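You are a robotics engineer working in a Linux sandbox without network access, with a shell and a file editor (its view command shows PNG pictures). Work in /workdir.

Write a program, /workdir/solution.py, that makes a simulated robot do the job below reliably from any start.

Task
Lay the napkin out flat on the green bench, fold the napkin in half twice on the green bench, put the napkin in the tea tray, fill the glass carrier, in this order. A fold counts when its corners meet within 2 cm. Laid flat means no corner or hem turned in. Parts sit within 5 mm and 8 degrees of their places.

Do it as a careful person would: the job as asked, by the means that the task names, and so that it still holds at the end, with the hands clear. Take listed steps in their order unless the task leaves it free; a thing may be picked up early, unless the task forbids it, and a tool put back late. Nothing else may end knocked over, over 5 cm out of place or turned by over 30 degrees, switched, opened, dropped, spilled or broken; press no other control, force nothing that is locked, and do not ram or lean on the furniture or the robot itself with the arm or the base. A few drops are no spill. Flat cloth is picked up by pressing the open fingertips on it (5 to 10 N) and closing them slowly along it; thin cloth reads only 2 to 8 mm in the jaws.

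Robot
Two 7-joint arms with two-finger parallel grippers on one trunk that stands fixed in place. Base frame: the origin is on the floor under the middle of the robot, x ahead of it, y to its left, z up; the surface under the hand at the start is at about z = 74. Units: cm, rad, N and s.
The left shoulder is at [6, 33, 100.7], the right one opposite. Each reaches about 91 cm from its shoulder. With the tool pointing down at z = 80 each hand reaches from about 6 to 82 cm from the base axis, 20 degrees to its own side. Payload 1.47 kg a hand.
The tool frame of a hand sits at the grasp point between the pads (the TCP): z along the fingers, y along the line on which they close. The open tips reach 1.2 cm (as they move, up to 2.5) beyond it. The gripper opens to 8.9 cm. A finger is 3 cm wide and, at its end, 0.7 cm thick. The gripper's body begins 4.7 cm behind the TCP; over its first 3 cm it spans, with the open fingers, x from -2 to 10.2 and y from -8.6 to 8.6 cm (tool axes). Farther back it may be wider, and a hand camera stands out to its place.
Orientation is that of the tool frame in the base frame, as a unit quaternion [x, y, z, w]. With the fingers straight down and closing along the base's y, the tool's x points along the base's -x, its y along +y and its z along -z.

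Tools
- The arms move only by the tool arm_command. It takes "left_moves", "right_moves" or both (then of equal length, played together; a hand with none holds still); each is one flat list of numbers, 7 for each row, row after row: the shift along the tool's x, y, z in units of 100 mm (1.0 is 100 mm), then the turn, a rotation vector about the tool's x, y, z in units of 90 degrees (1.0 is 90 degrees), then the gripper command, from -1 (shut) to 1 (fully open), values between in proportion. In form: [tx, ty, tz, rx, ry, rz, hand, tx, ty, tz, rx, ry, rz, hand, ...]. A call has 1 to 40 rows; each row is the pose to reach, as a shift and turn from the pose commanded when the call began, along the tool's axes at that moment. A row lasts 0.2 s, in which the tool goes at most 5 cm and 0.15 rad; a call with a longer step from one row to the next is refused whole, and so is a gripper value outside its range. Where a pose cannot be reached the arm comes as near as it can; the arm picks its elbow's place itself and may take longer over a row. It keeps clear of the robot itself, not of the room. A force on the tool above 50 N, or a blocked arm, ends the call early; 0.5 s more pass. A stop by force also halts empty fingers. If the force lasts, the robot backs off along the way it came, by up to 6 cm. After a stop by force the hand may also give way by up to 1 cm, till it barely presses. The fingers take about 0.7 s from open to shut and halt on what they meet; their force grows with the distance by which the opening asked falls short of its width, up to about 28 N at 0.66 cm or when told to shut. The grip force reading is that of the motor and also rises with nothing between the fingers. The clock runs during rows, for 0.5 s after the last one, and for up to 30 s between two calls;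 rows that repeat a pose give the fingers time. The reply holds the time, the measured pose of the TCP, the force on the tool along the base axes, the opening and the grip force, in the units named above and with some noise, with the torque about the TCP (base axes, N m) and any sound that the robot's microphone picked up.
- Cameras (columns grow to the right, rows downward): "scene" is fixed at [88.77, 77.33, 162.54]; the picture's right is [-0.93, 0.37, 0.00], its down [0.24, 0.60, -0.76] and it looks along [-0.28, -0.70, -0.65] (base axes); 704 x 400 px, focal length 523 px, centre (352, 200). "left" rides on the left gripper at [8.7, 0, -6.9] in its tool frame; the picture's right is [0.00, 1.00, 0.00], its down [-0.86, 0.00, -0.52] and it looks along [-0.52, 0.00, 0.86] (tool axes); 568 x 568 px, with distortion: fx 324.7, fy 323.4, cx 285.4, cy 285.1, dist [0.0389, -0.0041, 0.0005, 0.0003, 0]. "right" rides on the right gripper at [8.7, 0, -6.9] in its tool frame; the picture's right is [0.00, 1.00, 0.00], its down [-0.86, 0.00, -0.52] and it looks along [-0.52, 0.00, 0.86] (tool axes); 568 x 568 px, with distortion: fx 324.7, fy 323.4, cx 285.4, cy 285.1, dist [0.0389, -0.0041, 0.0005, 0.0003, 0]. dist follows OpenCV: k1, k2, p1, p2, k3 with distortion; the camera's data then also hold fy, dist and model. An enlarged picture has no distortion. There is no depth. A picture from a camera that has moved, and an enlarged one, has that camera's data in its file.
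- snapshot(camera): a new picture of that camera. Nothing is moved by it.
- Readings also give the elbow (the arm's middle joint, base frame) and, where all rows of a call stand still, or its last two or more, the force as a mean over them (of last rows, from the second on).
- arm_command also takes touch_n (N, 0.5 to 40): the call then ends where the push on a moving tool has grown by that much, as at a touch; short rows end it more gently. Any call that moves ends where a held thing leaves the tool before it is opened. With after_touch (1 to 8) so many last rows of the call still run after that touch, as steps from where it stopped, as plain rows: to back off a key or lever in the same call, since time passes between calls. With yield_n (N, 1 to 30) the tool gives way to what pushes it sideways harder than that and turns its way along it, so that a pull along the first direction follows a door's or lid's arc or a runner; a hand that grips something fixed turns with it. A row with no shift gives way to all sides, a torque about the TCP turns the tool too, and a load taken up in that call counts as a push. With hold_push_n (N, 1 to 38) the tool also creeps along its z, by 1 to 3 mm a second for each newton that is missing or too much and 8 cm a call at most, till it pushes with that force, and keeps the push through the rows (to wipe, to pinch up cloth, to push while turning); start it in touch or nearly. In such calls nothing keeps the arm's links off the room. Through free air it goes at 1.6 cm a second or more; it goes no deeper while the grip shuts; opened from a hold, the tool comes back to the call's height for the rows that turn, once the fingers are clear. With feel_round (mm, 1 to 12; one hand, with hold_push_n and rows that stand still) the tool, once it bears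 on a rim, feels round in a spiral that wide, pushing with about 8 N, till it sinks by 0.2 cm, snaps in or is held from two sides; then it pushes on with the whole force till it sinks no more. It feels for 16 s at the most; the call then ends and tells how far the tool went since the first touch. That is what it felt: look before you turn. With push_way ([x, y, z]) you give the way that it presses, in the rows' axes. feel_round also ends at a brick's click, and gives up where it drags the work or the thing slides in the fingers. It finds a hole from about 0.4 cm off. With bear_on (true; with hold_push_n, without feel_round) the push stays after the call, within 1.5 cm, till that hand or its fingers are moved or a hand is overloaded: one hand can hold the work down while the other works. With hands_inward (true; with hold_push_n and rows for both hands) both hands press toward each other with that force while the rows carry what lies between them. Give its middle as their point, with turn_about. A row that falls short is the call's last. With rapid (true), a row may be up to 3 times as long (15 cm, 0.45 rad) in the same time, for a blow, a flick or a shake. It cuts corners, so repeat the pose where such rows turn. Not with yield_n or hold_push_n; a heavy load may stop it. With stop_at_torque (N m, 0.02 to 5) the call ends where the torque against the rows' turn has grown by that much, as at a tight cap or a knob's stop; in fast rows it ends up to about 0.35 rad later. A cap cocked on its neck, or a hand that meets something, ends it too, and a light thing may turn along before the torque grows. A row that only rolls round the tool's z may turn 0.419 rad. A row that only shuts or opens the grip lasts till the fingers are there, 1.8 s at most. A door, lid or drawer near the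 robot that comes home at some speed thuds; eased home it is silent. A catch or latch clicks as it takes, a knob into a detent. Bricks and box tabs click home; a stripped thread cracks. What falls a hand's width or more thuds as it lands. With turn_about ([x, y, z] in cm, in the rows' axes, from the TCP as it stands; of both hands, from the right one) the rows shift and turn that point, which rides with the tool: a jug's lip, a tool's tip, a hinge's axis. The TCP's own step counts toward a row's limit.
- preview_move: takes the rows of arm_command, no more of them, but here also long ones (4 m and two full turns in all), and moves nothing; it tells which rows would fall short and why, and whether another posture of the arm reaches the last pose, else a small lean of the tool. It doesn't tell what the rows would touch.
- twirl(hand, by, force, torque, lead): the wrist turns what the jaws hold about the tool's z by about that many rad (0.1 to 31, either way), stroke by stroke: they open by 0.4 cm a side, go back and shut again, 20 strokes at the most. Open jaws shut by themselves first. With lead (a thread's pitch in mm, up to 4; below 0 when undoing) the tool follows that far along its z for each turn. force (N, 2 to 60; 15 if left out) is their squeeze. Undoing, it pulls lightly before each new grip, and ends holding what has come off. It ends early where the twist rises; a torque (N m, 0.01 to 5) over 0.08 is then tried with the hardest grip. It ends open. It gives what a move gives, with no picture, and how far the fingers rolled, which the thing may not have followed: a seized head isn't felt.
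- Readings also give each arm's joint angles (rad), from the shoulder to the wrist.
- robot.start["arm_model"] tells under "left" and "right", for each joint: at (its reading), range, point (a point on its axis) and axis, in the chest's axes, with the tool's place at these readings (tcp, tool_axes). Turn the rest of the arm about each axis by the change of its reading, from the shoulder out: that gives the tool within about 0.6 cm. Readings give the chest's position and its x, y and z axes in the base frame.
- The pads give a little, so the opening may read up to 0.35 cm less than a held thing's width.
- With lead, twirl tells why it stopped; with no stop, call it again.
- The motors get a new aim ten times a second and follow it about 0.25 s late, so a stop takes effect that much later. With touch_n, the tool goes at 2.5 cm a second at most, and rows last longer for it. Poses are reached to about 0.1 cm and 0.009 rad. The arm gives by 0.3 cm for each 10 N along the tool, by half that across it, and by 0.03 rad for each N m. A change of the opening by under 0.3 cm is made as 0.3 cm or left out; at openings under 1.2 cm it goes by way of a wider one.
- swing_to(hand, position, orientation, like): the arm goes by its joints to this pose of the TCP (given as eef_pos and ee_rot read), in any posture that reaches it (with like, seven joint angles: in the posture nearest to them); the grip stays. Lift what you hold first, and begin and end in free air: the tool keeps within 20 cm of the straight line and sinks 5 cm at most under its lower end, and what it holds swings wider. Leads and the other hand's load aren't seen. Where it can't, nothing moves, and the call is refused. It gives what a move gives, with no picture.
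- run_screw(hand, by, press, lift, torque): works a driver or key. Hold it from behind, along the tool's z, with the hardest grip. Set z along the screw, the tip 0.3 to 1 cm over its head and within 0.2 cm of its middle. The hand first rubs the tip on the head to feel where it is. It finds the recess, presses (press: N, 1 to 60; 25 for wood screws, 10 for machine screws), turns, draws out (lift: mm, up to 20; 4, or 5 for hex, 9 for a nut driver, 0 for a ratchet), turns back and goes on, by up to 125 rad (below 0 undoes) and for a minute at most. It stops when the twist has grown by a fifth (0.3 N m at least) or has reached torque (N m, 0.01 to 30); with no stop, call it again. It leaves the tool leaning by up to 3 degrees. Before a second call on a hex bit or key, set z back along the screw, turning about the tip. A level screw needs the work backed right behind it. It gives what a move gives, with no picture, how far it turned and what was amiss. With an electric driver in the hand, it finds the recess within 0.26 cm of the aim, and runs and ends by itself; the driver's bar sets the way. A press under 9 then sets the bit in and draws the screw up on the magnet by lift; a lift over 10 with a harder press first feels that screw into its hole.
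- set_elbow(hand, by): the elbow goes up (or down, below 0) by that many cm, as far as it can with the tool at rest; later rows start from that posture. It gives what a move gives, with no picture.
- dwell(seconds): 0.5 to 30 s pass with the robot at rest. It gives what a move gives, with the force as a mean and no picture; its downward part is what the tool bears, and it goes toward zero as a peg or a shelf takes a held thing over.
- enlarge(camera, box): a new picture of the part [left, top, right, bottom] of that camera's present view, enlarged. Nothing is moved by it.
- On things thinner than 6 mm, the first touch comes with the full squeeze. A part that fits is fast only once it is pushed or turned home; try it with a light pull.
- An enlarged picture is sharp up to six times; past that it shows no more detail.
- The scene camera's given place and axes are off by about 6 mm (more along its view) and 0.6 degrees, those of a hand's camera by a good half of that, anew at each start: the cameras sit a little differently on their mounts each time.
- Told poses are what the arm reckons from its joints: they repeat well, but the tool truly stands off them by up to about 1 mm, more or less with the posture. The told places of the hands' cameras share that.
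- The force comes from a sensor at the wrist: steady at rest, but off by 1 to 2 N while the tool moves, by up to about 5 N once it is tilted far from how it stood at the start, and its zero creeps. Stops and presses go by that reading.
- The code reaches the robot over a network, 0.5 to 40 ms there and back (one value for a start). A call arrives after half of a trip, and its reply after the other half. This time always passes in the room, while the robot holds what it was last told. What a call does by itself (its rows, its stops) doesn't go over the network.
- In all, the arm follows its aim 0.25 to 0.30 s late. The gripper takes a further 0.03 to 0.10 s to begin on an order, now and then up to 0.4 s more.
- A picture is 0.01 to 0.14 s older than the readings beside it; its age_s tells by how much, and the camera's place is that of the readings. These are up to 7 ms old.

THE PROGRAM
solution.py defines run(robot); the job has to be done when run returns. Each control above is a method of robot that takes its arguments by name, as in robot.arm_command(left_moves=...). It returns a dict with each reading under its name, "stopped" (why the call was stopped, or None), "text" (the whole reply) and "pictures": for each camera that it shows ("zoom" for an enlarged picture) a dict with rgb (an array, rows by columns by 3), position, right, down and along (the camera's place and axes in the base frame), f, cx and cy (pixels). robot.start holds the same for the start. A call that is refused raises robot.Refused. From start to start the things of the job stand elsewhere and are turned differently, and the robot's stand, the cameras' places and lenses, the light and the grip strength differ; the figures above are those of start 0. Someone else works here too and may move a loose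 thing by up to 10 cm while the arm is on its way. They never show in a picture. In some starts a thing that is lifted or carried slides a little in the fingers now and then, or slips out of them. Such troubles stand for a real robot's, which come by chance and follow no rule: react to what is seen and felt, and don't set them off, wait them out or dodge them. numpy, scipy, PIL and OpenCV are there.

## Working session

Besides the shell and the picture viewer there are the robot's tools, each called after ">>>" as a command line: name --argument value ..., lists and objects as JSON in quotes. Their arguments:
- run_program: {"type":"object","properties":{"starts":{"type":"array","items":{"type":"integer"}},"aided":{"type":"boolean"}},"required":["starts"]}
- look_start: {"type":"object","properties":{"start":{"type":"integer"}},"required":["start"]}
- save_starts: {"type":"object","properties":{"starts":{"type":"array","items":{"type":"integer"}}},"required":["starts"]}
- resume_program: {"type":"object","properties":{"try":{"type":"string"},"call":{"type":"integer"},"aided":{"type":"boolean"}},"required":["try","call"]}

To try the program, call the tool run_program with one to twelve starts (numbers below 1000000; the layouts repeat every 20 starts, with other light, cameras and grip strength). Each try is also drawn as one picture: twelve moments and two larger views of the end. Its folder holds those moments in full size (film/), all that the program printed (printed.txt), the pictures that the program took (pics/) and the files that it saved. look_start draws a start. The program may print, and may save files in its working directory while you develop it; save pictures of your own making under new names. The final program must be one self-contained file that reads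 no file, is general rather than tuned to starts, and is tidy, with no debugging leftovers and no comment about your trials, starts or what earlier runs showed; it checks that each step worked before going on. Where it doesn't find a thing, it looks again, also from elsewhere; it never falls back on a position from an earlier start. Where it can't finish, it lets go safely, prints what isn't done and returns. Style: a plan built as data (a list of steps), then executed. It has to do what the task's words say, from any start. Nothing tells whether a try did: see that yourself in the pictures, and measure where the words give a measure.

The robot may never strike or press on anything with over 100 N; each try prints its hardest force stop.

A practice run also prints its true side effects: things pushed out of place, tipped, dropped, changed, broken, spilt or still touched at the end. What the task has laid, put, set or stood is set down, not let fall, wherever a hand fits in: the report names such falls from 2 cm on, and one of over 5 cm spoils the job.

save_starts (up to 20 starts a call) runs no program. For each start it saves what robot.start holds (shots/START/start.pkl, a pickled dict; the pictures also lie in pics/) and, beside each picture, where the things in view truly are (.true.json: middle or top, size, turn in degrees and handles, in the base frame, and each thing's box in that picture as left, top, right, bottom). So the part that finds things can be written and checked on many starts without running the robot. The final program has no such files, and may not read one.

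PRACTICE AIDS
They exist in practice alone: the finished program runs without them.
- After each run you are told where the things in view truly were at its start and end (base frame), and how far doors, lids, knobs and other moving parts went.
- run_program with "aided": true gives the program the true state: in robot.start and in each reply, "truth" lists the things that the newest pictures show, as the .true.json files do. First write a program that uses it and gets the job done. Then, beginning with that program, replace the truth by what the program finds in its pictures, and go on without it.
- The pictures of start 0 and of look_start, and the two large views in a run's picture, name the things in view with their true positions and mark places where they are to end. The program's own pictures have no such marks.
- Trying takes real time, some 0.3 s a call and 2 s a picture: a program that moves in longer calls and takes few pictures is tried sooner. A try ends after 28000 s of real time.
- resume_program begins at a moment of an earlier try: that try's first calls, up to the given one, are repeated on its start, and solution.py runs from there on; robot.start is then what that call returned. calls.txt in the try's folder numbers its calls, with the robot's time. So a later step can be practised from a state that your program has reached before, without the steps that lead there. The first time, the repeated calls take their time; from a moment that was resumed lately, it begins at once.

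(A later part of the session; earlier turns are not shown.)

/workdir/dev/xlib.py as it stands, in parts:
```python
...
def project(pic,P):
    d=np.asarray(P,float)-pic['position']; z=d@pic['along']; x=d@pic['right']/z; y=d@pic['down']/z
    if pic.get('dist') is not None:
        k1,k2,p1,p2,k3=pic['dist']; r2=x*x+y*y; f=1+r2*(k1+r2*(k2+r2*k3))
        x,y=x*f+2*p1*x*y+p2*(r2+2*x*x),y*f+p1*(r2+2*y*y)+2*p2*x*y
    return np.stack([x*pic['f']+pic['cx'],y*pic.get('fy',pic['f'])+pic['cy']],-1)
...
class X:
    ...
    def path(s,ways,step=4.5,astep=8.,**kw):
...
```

View /workdir/viz/a.png

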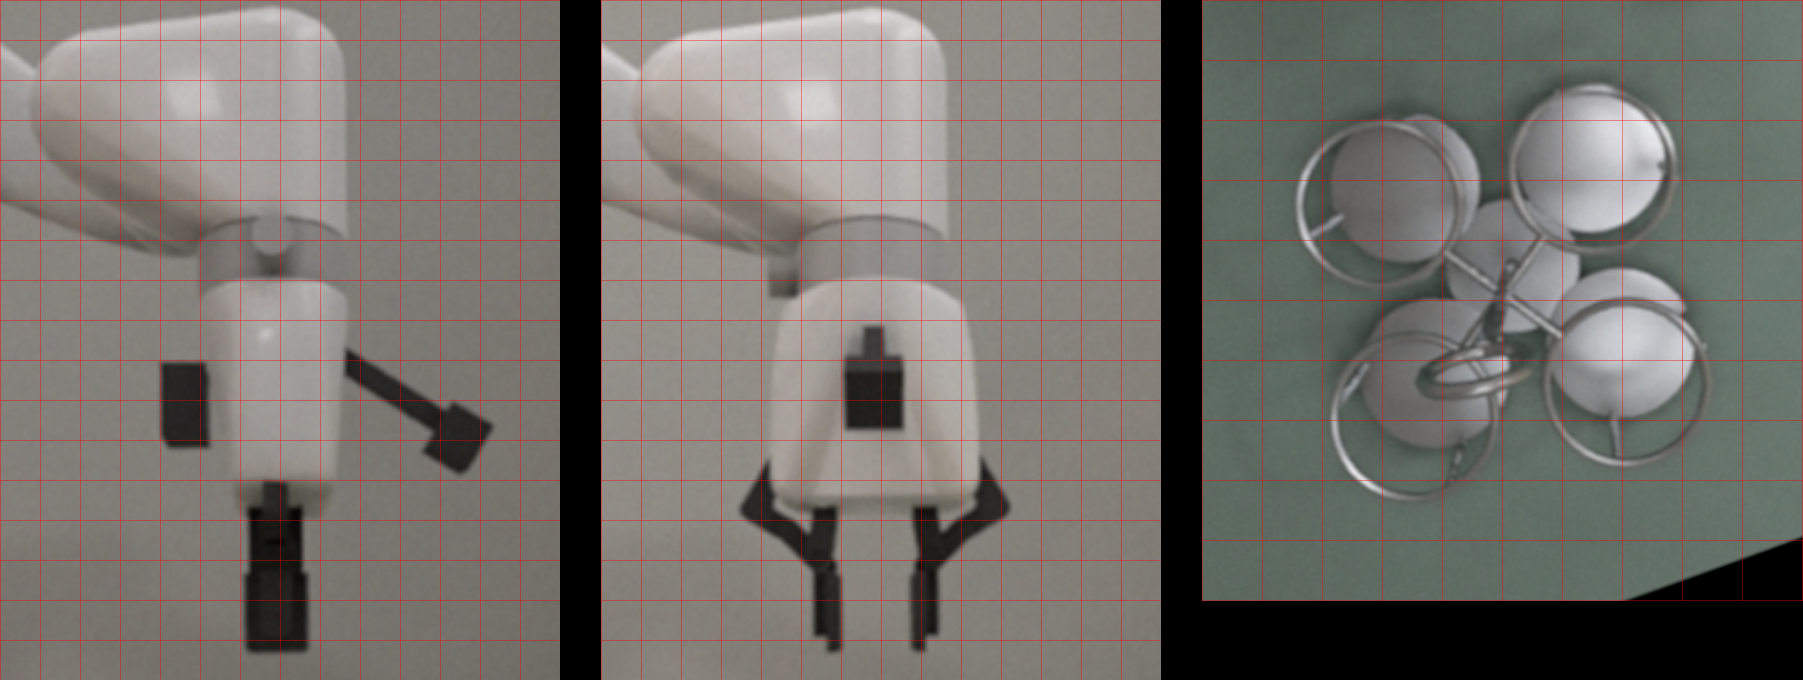

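```bash
cd /workdir && ls && ls dev runs viz | head -100 && cat dev/xlib.py
```

```text
dev
pics
runs
shots
solution.py
start0
viz
dev:
e1.py
e2.py
e3.py
e4.py
e5.py
e6.py
last.sh
mont.py
room.py
t1.py
t2.py
xlib.py

runs:
002_start0
003_start0
004_start1
004_start13
004_start2
004_start3
004_start4
004_start7
005_start13
006_start13
007_start13
008_start13
009_start21
009_start26
009_start28
009_start29
009_start31
009_start32
009_start34
009_start36

viz:
a.png
lefts.png
rights.png
scenes0.png
scenes10.png
import time, math, pickle
import numpy as np, cv2
from scipy.spatial.transform import Rotation as Rot
np.set_printoptions(precision=2,suppress=True,linewidth=200)
Z0=74.0
SH={'left':np.array([6,33,100.7]),'right':np.array([6,-33,100.7])}
DOWN=np.diag([-1.,1.,-1.])
def ori(yaw,lx=0.,ly=0.):
    return (Rot.from_rotvec([ly,-lx,0],degrees=True)*Rot.from_rotvec([0,0,yaw],degrees=True)).as_matrix()@DOWN
def U(a): return np.array([np.cos(np.radians(a)),np.sin(np.radians(a))])
def ang(v): return float(np.degrees(np.arctan2(v[1],v[0])))
def tiplen(w): return float(np.interp(w,[0,2,4.5,6,7.5,8.9],[2.55,2.55,2.4,2.15,1.75,1.2]))
def project(pic,P):
    d=np.asarray(P,float)-pic['position']; z=d@pic['along']; x=d@pic['right']/z; y=d@pic['down']/z
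    if pic.get('dist') is not None:
        k1,k2,p1,p2,k3=pic['dist']; r2=x*x+y*y; f=1+r2*(k1+r2*(k2+r2*k3))
        x,y=x*f+2*p1*x*y+p2*(r2+2*x*x),y*f+p1*(r2+2*y*y)+2*p2*x*y
    return np.stack([x*pic['f']+pic['cx'],y*pic.get('fy',pic['f'])+pic['cy']],-1)
def P(*a):
    with open('log.txt','a') as f: print(*a,file=f)
class X:
    """state of a hand: [x,y,z,yaw,lx,ly,width]"""
    def __init__(s,robot):
        s.r=robot; s.last=dict(robot.start); s.t0=time.time()
        s.w={h:(s.last[h+'_gripper_width'] if s.last[h+'_gripper_force']<8 else 0.) for h in SH}
    def pos(s,h): return np.array(s.last[h+'_eef_pos'],float)
    def R(s,h): return Rot.from_quat(s.last[h+'_ee_rot']).as_matrix()
    def st(s,h):
        p,R=s.pos(h),s.R(h); z=R[:,2]; a=np.degrees(np.arccos(np.clip(-z[2],-1,1))); l=z[:2]/max(np.linalg.norm(z[:2]),1e-9)*a
        M=ori(0,*l).T@R; yaw=-ang(M[:2,0]); j7=np.degrees(s.last[h+'_joint angles'][6])
        est=ang(p-SH[h])+180+(j7 if h=='left' else -j7)
        yaw+=360*round((est-yaw)/360)
        return np.array([*p,yaw,*l,s.w[h]])
    def yaw(s,h,p,yaw):
        a=ang(np.array(p[:2])-SH[h][:2]); return a+(yaw-a)%360
    def nap(s):
        for t in s.last.get('truth') or []:
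            if t['name']=='napkin': return t
    def cs(s): return np.array(s.nap()['own_corners'])
    def log(s,tag,hands=SH):
        l=s.last
        P(f"[{tag}] t={l['time_s']} real={time.time()-s.t0:.0f} {(l['stopped'] or '')[:70]}",*[f"| {h[0]} {s.st(h)[:6].round(1)} F{l[h+'_wrist_force']} w{l[h+'_gripper_width']}" for h in hands])
        t=s.nap()
        if t: P('     napkin',t.get('own_corners'),t.get('lies_open'),t.get('top_z'),{k:v for k,v in t.items() if k not in('name','centre','corners','own_corners','lies_open','top_z','box')})
    def rows(s,h,sts):
        p0,R0=s.pos(h),s.R(h); out=[]
        for q in sts:
            out+=list(R0.T@(q[:3]-p0)/10)+list(Rot.from_matrix(R0.T@ori(*q[3:6])).as_rotvec()/(np.pi/2))+[np.clip(q[6]/4.45-1,-1,1)]
        return [float(v) for v in out]
    def play(s,tr,**kw):
        n=len(next(iter(tr.values()))); a=0
        while a<n:
            b=a+1
            lim=2.9 if kw.get('rapid') else 1
            k=max(max(np.linalg.norm(tr[h][a][:3]-s.pos(h))/4.9,Rot.from_matrix(s.R(h).T@ori(*tr[h][a][3:6])).magnitude()/0.148) for h in tr)/lim
            if k>1:
                k=math.ceil(k*1.2); P('   behind',k)
                for h in tr: c=s.st(h); tr[h][a:a]=[c+(tr[h][a]-c)*j/k for j in range(1,k)]
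                n+=k-1
            while b<min(n,a+40) and all(np.abs(tr[h][b][3:6]-tr[h][a][3:6]).sum()<150 for h in tr): b+=1
            s.last=s.r.arm_command(**{h+'_moves':s.rows(h,tr[h][a:b]) for h in tr},**kw)
            for h in tr: s.w[h]=tr[h][b-1][6]
            for l in s.last['text'].split('\n'):
                if 'short' in l or 'sound' in l or 'longer' in l or 'reach' in l: P('   >>',l[:250])
            if s.last['stopped']: break
            a=b
        return s.last
    def path(s,ways,step=4.5,astep=8.,**kw):
        if kw.get('rapid'): step,astep=step*2,astep*2.5
        hands=sorted({h for w in ways for h in w if h in SH})
        cur={h:s.st(h) for h in hands}; tr={h:[] for h in hands}
        for w in ways:
            nx={}; n=w.get('n',1)
            for h in hands:
                t=list(w.get(h,[])); t+=[None]*(7-len(t))
                nx[h]=np.array([c if v is None else v for c,v in zip(cur[h],t)],float); d=nx[h]-cur[h]
                n=max(n,math.ceil(np.linalg.norm(d[:3])/w.get('step',step)),math.ceil(np.linalg.norm(d[3:6])/astep))
            for h in hands: tr[h]+=[cur[h]+(nx[h]-cur[h])*k/n for k in range(1,n+1)]
            cur=nx
        return s.play(tr,**kw)
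    def go(s,h,*q,n=1,**kw): return s.path([{h:q,'n':n}],**kw)
    def snap(s,c):
        o=s.r.snapshot(camera=c); s.last={**s.last,**o}; return o['pictures'][c]
    def zoom(s,c,box):
        o=s.r.enlarge(camera=c,box=[int(b) for b in box]); s.last={**s.last,**o}; return o['pictures']['zoom']
    def view(s,h,c,yaw,pitch=15):
        l=-pitch*U(yaw); p=np.array(c,float)-ori(yaw,*l)@np.array([8.7,0,-6.9])
        return [*p,s.yaw(h,p,yaw),*l,8.9]
    def zt(s,q,w=None):
        R=ori(*q[3:6]); w=q[6] if w is None else w
        return Z0-R[2,2]*tiplen(w)+abs(R[2,0])*1.0+abs(R[2,1])*(w/2+0.5)
    def pinch(s,hs,deep=0.15,n=6,rise=0.15):
        q={h:s.st(h) for h in hs}
        s.path([{**{h:[N,N,s.zt(q[h])+0.6] for h in hs}},{**{h:[N,N,s.zt(q[h])-deep] for h in hs},'n':2}]); s.log('pressed')
        s.path([{**{h:[N,N,s.pos(h)[2]+rise,N,N,N,0.] for h in hs},'n':n}])
    def zat(s,c,pic,P,half):
        u,v=project(pic,P); H,W=pic['rgb'].shape[:2]; u=np.clip(u,half,W-half); v=np.clip(v,half,H-half)
        return s.zoom(c,[u-half,v-half,u+half,v+half])
    def top(s,c,h='right',yaw=180,zoom=True,H=45):
        s.go(h,*s.view(h,[c[0],c[1],Z0+H],yaw),rapid=True); p=s.snap(h); s.log('top')
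        if zoom: s.zoom(h,[104,20,464,380])
N=None
```

```bash
cd /workdir && cat dev/e6.py dev/mont.py dev/last.sh dev/room.py; cat shots/0/pics/*scene*.true.json | head -c 3000
```

```text
def run(robot):
    x=X(robot)
    T=robot.start['truth']; c=np.array(x.nap()['centre']); out={'truth':T,'pics':[]}
    g=c[:2]+[-1,29]
    def grab(h,tag):
        p=x.snap(h); out['pics'].append((h,tag,p,x.st(h))); x.log(tag,[h])
    x.go('right',35,c[1]-25,108,N,rapid=True)
    for off,yaw,H in (([-4,0],45,36),([0,3],135,33),([2,0],200,33),([0,-3],270,36)):
        x.go('left',*x.view('left',[g[0]+off[0],g[1]+off[1],Z0+H],yaw,22),rapid=True); grab('left','glasses')
    x.go('left',30,42,110,135,0,0,rapid=True)
    r=x.st('right')[3]
    for off,yaw,H in (([0,-30],90,42),([0,-5],180,45),([0,12],270,40))[::1 if r<180 else -1]:
        x.go('right',*x.view('right',[c[0]+off[0],c[1]+off[1],Z0+H],yaw,18),rapid=True); grab('right','bench')
    x.go('right',45,-15,100,180,0,0,0,rapid=True); grab('right','shut')
    x.go('left',45,22,102,270,0,-59,rapid=True); grab('left','side')
    x.go('right',45,-15,100,270,0,0,3.5,rapid=True); grab('left','side');grab('right','half')
    pickle.dump(out,open('survey.pkl','wb'))
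import sys, cv2, numpy as np
def mont(ims, cols, out, scale=1.0, labels=None):
    ims=[cv2.imread(i) if isinstance(i,str) else i for i in ims]
    ims=[cv2.resize(i,None,fx=scale,fy=scale,interpolation=cv2.INTER_AREA if scale<1 else cv2.INTER_CUBIC) if scale!=1 else i.copy() for i in ims]
    h=max(i.shape[0] for i in ims); w=max(i.shape[1] for i in ims)
    rows=(len(ims)+cols-1)//cols
    M=np.zeros((rows*h,cols*w,3),np.uint8)
    for k,i in enumerate(ims):
        if i.ndim==2: i=cv2.cvtColor(i,cv2.COLOR_GRAY2BGR)
        if labels: cv2.putText(i,str(labels[k]),(4,16),0,0.5,(0,255,255),1,cv2.LINE_AA)
        M[k//cols*h:k//cols*h+i.shape[0],k%cols*w:k%cols*w+i.shape[1]]=i
    cv2.imwrite(out,M)
if __name__=='__main__':
    out,cols,scale=sys.argv[1],int(sys.argv[2]),float(sys.argv[3])
    mont(sys.argv[4:],cols,out,scale,[s.split('/')[-1][:-4] for s in sys.argv[4:]])
#!/bin/bash
# usage: last.sh [cols] [scale]
d=$(ls -td /workdir/runs/*/ | head -1); echo $d; cat $d/log.txt | cut -c1-260
python3 /workdir/dev/mont.py /workdir/viz/a.png ${1:-4} ${2:-0.7} $(ls $d/pics/*.png | grep -v /000_ | tail -${3:-16})
import json,numpy as np
def U(a): return np.array([np.cos(np.radians(a)),np.sin(np.radians(a))])
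def lay(i):
    T=[]
    for c in('scene','right','left'): T+=json.load(open(f'/workdir/shots/{i}/pics/000_{c}.true.json'))['things']
    d={'g':[]}
    for t in T:
        if t['name']=='tea tray': d['tray']=(t.get('centre',t.get('top'))[:2],t['yaw'])
        if t['name']=='glass carrier': d['car']=(t['centre'][:2],t['yaw'])
        if t['name']=='napkin': d['n']=t['centre'][:2]
        if t['name']=='chai glass' and t['centre'][:2] not in d['g']: d['g'].append(t['centre'][:2])
    return d
def discs(d):
    D=[(*g,2.4) for g in d['g']]
    for k in range(4): D.append((*(d['car'][0]+5.1*U(d['car'][1]+45+90*k)),3.0))
    c,y=d['tray']
    for k in range(4):
        for t in np.linspace(-11,11,12): D.append((*(c+11*U(y+90*k)+t*U(y+90*k+90)),1.5))
    return np.array(D)
if __name__=='__main__':
  for i in range(20):
    d=lay(i); D=discs(d); n=d['n']; out=[]
    for dx in (-2,3,8,13,18):
        best=(-9,)
        for a in range(-20,21,2):
            for y in np.arange(-8,10,.25):
                q=D[:,:2]-[n[0]+dx,n[1]+y]; q=np.abs(np.c_[q@U(a),q@U(a+90)])-17
                s=(np.linalg.norm(np.maximum(q,0),axis=1)+np.minimum(q.max(1),0)-D[:,2]).min()
                if s>best[0]: best=(round(s,1),a,y)
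        out.append('%4.1f a%3d y%4.1f'%best)
    print(i,n,' | '.join(out))
{"time_s": 0.0, "things": [{"name": "napkin", "centre": [52.0, -20.0, 76.1], "corners": [[42.8, -17.8, 75.0], [42.5, -25.2, 74.6], [60.3, -23.7, 74.8], [58.7, -15.9, 78.0]], "top_z": 81.2, "own_corners": [[53.4, -18.5, 74.1], [42.5, -25.2, 74.6], [46.4, -17.5, 75.2], [53.2, -22.6, 78.9]], "lies_open": 0.17, "box": [308, 173, 379, 211]}, {"name": "green bench", "top": [69.8, -19.8, 74.0], "size": [119.0, 79.0], "yaw": -90.0}, {"name": "tea tray", "top": [52.7, -52.9, 74.4], "size": [24.4, 24.4], "yaw": -117.0}, {"name": "glass carrier", "centre": [59.7, 10.3, 80.7], "size": [13.3, 13.3, 13.3], "yaw": -94.0, "tilt": 0, "foot_top_z": [74.0, 87.3], "box": [324, 245, 397, 320]}, {"name": "chai glass", "centre": [37.0, 4.2, 78.0], "size": [5.5, 5.4, 8.0], "yaw": -87.0, "tilt": 0, "foot_top_z": [74.0, 82.0], "box": [431, 211, 455, 250]}, {"name": "chai glass", "centre": [38.1, 15.0, 78.0], "size": [5.5, 5.4, 8.0], "yaw": -108.0, "tilt": 0, "foot_top_z": [74.0, 82.0], "box": [450, 244, 477, 284]}, {"name": "chai glass", "centre": [46.2, 1.4, 78.0], "size": [5.5, 5.4, 8.0], "yaw": -57.0, "tilt": 0, "foot_top_z": [74.0, 82.0], "box": [388, 213, 413, 252]}, {"name": "chai glass", "centre": [46.2, 10.1, 78.0], "size": [5.5, 5.4, 8.0], "yaw": -86.0, "tilt": 0, "foot_top_z": [74.0, 82.0], "box": [406, 238, 432, 279]}, {"name": "tea tray", "centre": [52.7, -52.9, 75.1], "size": [25.0, 25.0, 2.2], "yaw": -117.0, "tilt": 0, "foot_top_z": [74.0, 76.2], "box": [253, 104, 347, 158]}]}
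```

View /workdir/start0/pics/000_scene.png

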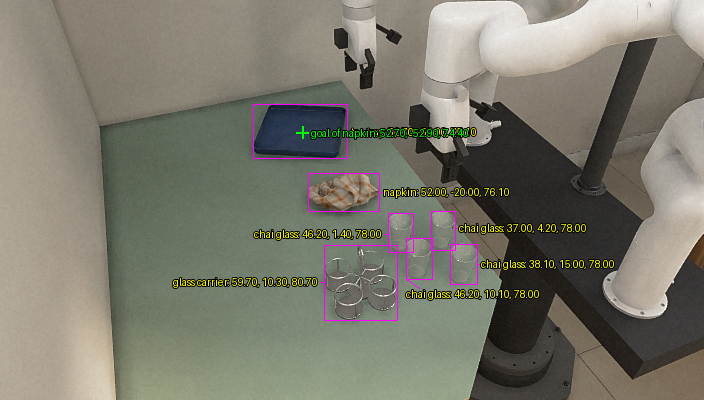

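```bash
cd /workdir && python3 dev/mont.py viz/a.png 4 0.7 $(ls runs/009_start21/pics/*.png | grep -v /000_ | head -8); ls runs/009_start21 runs/009_start21/pics; cat dev/e4.py dev/e5.py
```

```text
runs/009_start21:
calls.txt
film
film.png
log.txt
pics
printed.txt
solution.py
survey.pkl

runs/009_start21/pics:
000_left.json
000_left.png
000_right.json
000_right.png
000_scene.json
000_scene.png
003_left.json
003_left.png
005_left.json
005_left.png
008_left.json
008_left.png
010_left.json
010_left.png
014_right.json
014_right.png
016_right.json
016_right.png
018_right.json
018_right.png
020_right.json
020_right.png
024_left.json
024_left.png
026_left.json
026_left.png
027_right.json
027_right.png
def run(robot):
    x=X(robot); x.log('start'); ym=-13
    yl,yr=x.pos('left')[1]-.4,x.pos('right')[1]+.4
    def both(xx,z,lx,w=N,**k): return {'left':[xx,yl,z,N,lx,0,w],'right':[xx,yr,z,N,lx,0,w],**k}
    x.path([both(70,109,30),{'n':3},both(70,105.5,30),both(62,103,30,step=2.5),both(49,90,30,step=2.5),both(37,77.6,30,step=2.5),both(35,77.0,30,step=1)]); x.log('laid'); x.snap('scene'); x.snap('left'); x.snap('right')
    if x.last['stopped']: return
    x.path([both(N,N,N,2.5,n=3),both(33,79.5,30,step=1),both(34,92,10)]); x.log('released'); x.snap('scene')
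    x.go('left',40,20,105,rapid=True)
    x.top([58,ym])
def run(robot):
    x=X(robot); x.log('start')
    for y,edge,w,inset,n,deep in ((-30.5,66.3,3.5,0.5,6,0.15),(-21,67.3,3.0,1.5,1,0.15),(-12,69.3,2.0,0.8,1,0.1)):
        P('variant',w,inset,n)
        x.path([{'right':[edge-inset,y,84,90,0,0,w],'left':[66,y+14,92,270,0,-40]},{'left':[N,N,82],'right':[N,N,78]}],rapid=True)
        pic=x.snap('left'); T=[edge-inset,y,75.5]
        x.pinch(['right'],deep,n); x.log('pinched',['right']); x.zat('left',pic,T,60)
        x.go('right',N,N,80.5); x.log('lift',['right']); x.zat('left',pic,np.add(T,[0,0,2]),60)
        x.path([{'right':[N,N,76.9]},{'right':[N,N,N,N,N,N,2.0]},{'right':[N,N,82]}]); x.log('rel',['right']); x.zat('left',pic,T,60)
```

View /workdir/viz/a.png

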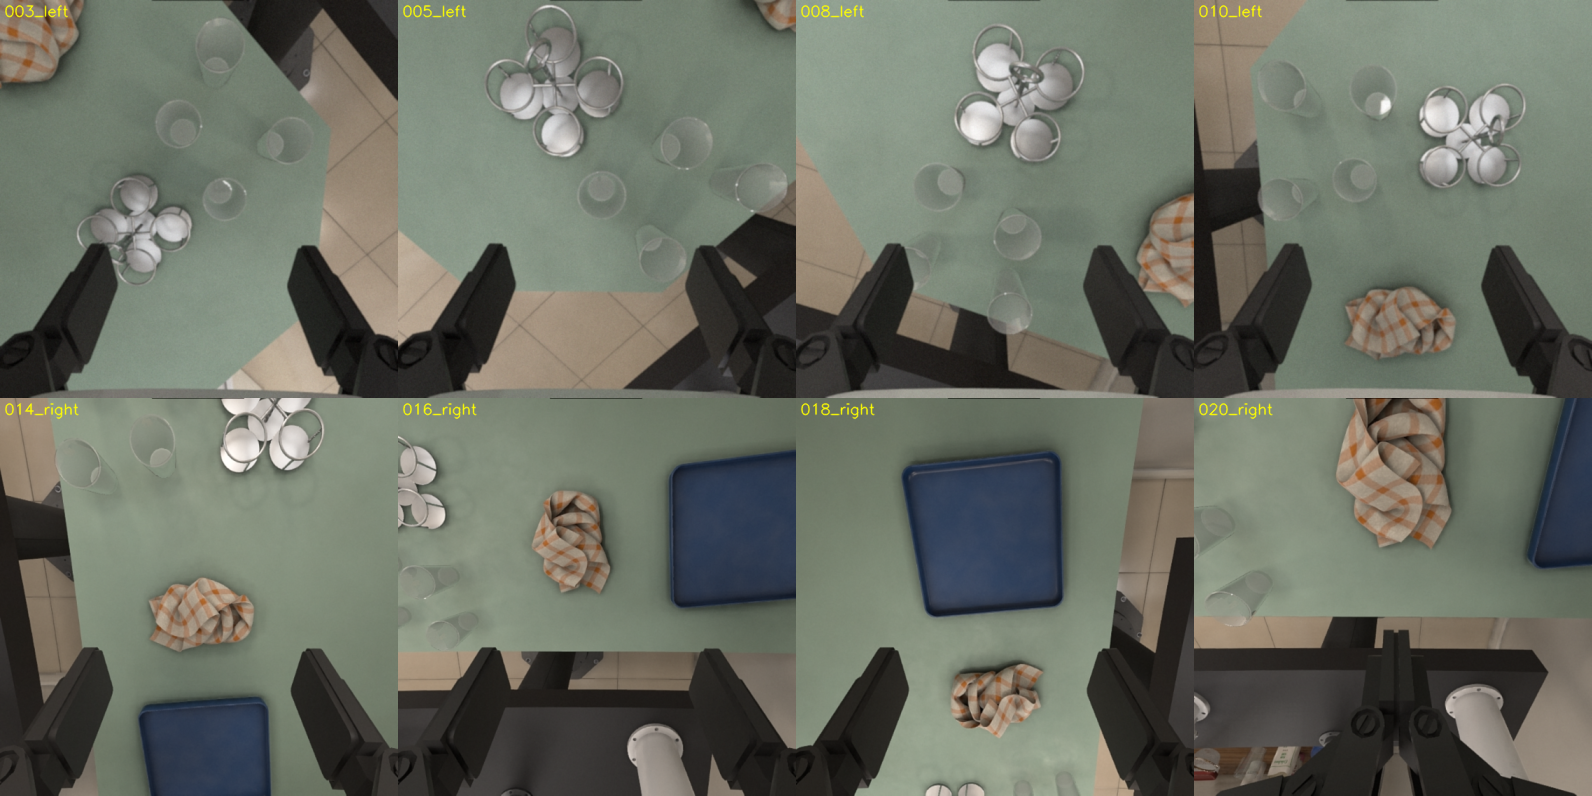

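```bash
cd /workdir && cat dev/e2.py dev/e3.py; for d in runs/004_start*; do ls $d/pics/*.png | tail -1; done; python3 dev/mont.py viz/a.png 3 0.9 $(for d in runs/004_start*; do ls $d/pics/*.png | tail -1; done)
```

```text
def run(robot):
    x=X(robot); x.log('start')
    c=np.array(x.nap()['centre']); A=x.cs()[1]; ym=c[1]+2
    x.path([{'right':[A[0]+1,A[1]+.6,90,45,0,0,4],'left':[40,c[1]+32,112,90,0,0]},{'right':[N,N,77.5]}],rapid=True)
    x.pinch(['right']); x.log('pinched')
    x.path([{'right':[N,N,85]},{'right':[c[0],ym,110,90]},{'right':[70,ym,121,90,25,0]},{'n':3},{'right':[70,ym,118]},{'right':[50,ym,98,90,15,0],'step':3},{'right':[32,ym,79,90,0,0],'step':3},{'right':[29,ym,78]}])
    x.snap('scene'); x.log('laid')
    x.go('left',*x.view('left',[52,ym+8,112],270,10),rapid=True); x.snap('left'); x.log('view')
    x.zoom('left',[84,0,484,400])
def run(robot):
    x=X(robot); x.log('start')
    B=x.cs()[0]; ym=-13
    x.path([{'left':[B[0]-1.0,B[1]-0.3,90,0,0,0,3.5]},{'left':[N,N,79]}],rapid=True)
    x.pinch(['left']); x.log('pinched')
    x.path([{'left':[N,N,92],'right':[N,N,92]},{'left':[50,ym+12,110,90],'right':[50,ym-12,110,90]}]); x.log('up')
    x.path([{'left':[50,ym+22],'right':[50,ym-22]}],step=1,touch_n=2); x.log('taut')
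    yl,yr=x.pos('left')[1]-.3,x.pos('right')[1]+.3
    def both(xx,z,lx,w=N,**k): return {'left':[xx,yl,z,N,lx,0,w],'right':[xx,yr,z,N,lx,0,w],**k}
    x.path([both(66,108,30),{'n':3},both(66,104.5,30),both(58,102,30,step=2.5),both(45,90,30,step=2.5),both(33,77.6,30,step=2.5),both(31,77.3,30,step=1)]); x.log('laid'); x.snap('scene'); x.snap('left'); x.snap('right')
    x.path([both(N,N,N,2.5,n=3),both(28.5,79,30,step=1),both(27,92,10)]); x.log('released'); x.snap('scene')
    x.go('left',40,20,105,rapid=True)
    x.top([48,ym])
runs/004_start1/pics/013_zoom.png
runs/004_start13/pics/012_zoom.png
runs/004_start2/pics/013_zoom.png
runs/004_start3/pics/012_zoom.png
runs/004_start4/pics/007_scene.png
runs/004_start7/pics/007_scene.png
```

View /workdir/viz/a.png

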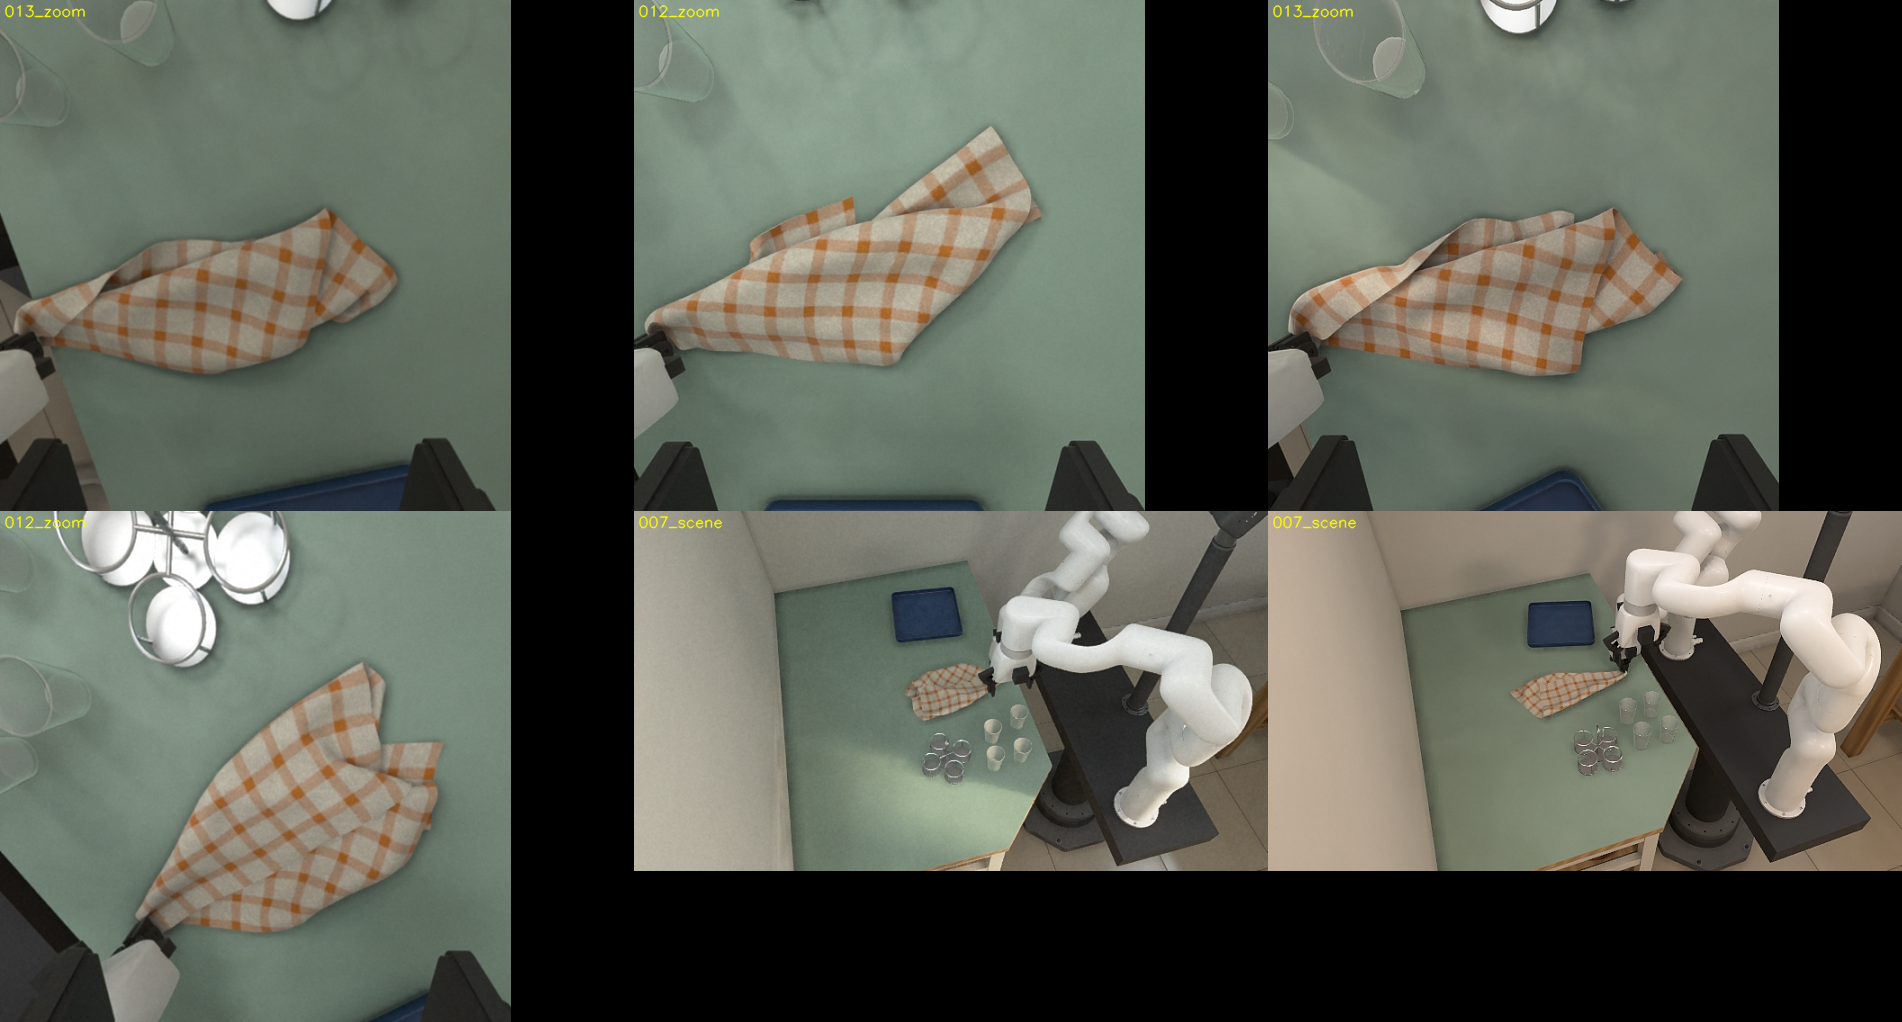

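```bash
mkdir -p /workdir/parts && cd /workdir && ls runs/007_start13/pics | tail -12; cat runs/007_start13/pics/$(ls runs/007_start13/pics | grep zoom.json | tail -1); python3 dev/room.py
```

```text
029_scene.json
029_scene.png
030_left.json
030_left.png
031_right.json
031_right.png
033_scene.json
033_scene.png
036_right.json
036_right.png
037_zoom.json
037_zoom.png
{"position": [58.06, -13.05, 119.26], "right": [-0.0085, -1.0, 0.0033], "down": [-0.9607, 0.009, 0.2776], "along": [-0.2776, -0.0008, -0.9607], "f": 519.0, "cx": 286.2, "cy": 416.2, "age_s": 0.027}0 [52.0, -20.0]  0.8 a  2 y 1.2 |  0.8 a  4 y 1.8 |  1.3 a-20 y-1.2 |  3.5 a-14 y 0.5 |  4.2 a-20 y-2.0
1 [52.0, -15.0]  2.1 a  8 y 1.5 |  2.1 a  6 y 1.8 |  2.8 a  4 y 2.5 |  2.8 a  4 y 3.0 |  2.8 a  4 y 3.2
2 [47.0, -15.0]  1.1 a  8 y 1.8 |  1.0 a 10 y 2.5 |  1.0 a 10 y 3.5 |  1.7 a-16 y 1.2 |  2.2 a -2 y 3.0
3 [42.0, -20.0]  3.3 a  4 y-0.8 |  3.3 a  0 y 0.0 |  3.3 a  4 y 0.0 |  3.3 a  0 y 0.0 |  3.3 a  0 y 0.0
4 [47.0, -25.0]  2.6 a  4 y 1.2 |  3.1 a-10 y 1.0 |  4.0 a -6 y 0.5 |  4.1 a -6 y 0.2 |  4.1 a -6 y-0.5
5 [47.0, -15.0]  4.5 a -2 y-0.2 |  4.5 a  0 y-0.8 |  4.5 a  0 y-0.8 |  4.5 a -2 y-0.8 |  4.5 a  0 y-0.8
6 [52.0, -30.0]  1.4 a  0 y 1.0 |  1.4 a  0 y 1.0 |  1.5 a -4 y 0.8 |  1.4 a  0 y 1.0 |  1.9 a 20 y 2.0
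7 [42.0, -30.0]  0.4 a  2 y 3.0 |  0.4 a -8 y 1.5 |  1.1 a-20 y 0.8 |  4.0 a-16 y 1.5 |  4.4 a-16 y 0.5
8 [42.0, -20.0]  0.8 a  0 y 1.0 |  0.8 a  0 y 1.0 |  0.8 a  0 y 1.0 |  0.8 a -6 y 0.8 |  0.8 a -4 y 0.5
9 [42.0, -25.0]  1.0 a -2 y 1.8 |  1.0 a  0 y 1.2 |  1.0 a -4 y 1.5 |  1.0 a -2 y 1.2 |  1.0 a  2 y 1.8
10 [47.0, -15.0]  1.0 a  6 y-0.5 |  1.0 a  6 y 0.0 |  1.1 a  2 y 0.8 |  1.1 a  4 y 1.0 |  1.0 a  0 y 0.8
11 [52.0, -20.0]  0.4 a -2 y 4.0 |  0.4 a -2 y 3.8 |  0.3 a  0 y 3.5 |  0.4 a -2 y 3.5 |  0.5 a -4 y 3.0
12 [52.0, -15.0]  1.2 a  4 y-0.2 |  1.1 a 10 y-0.5 |  1.2 a  4 y 0.5 |  1.2 a  2 y 0.8 |  1.2 a  6 y 1.5
13 [42.0, -15.0]  1.8 a -4 y 1.0 |  1.8 a -6 y 0.2 |  1.8 a -2 y 0.8 |  3.3 a-20 y 1.0 |  5.1 a-10 y 0.8
14 [42.0, -30.0]  1.2 a  4 y 2.5 |  1.1 a  4 y 3.0 |  1.4 a  0 y 3.5 |  1.5 a -6 y 3.2 |  1.5 a -6 y 2.8
15 [47.0, -15.0]  1.7 a  2 y 1.8 |  2.8 a-10 y 0.2 |  3.0 a-10 y-0.5 |  3.9 a-10 y-0.5 |  3.8 a-10 y-1.2
16 [52.0, -15.0]  1.2 a -4 y 2.0 |  1.6 a -8 y 1.8 |  1.6 a -8 y 1.0 |  1.7 a -8 y 0.2 |  1.7 a -6 y 0.0
17 [47.0, -15.0]  0.4 a  0 y 2.8 |  0.4 a  0 y 2.8 |  0.9 a-18 y-0.2 |  1.0 a-14 y-0.8 |  1.9 a-18 y-2.5
18 [52.0, -15.0]  1.8 a  2 y 0.5 |  1.7 a  2 y 0.8 |  2.9 a -6 y 0.0 |  3.7 a-10 y-1.0 |  3.8 a-10 y-2.0
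19 [47.0, -30.0]  3.6 a  4 y-1.8 |  3.5 a  2 y-1.2 |  3.6 a  4 y-1.0 |  3.5 a  4 y-0.8 |  3.5 a  4 y-0.2
```

```bash
cd /workdir && cat > dev/vx.py <<'EOF'
import json,cv2,numpy as np,pickle,sys
sys.path.insert(0,'/workdir/dev')
from mont import mont
def loadpic(png):
    d=json.load(open(png[:-4]+'.json')); d['rgb']=cv2.imread(png)[:,:,::-1].copy(); return d
EOF
cat > /tmp/a.py <<'EOF'
import sys; sys.path.insert(0,'/workdir/dev')
from vx import *
from xlib import project
p=loadpic('/workdir/runs/007_start13/pics/037_zoom.png')
for k in('position','right','down','along'): p[k]=np.array(p[k])
res=0.04
X,Y=np.meshgrid(np.arange(32,72,res),np.arange(-35,6,res))
uv=project(p,np.stack([X,Y,np.full_like(X,74.2)],-1)).astype(np.float32)
o=cv2.remap(p['rgb'],uv[...,0],uv[...,1],cv2.INTER_CUBIC)
cv2.imwrite('/workdir/viz/a.png',o[:,:,::-1])
EOF
python3 /tmp/a.py
```

```text
(no output)
```

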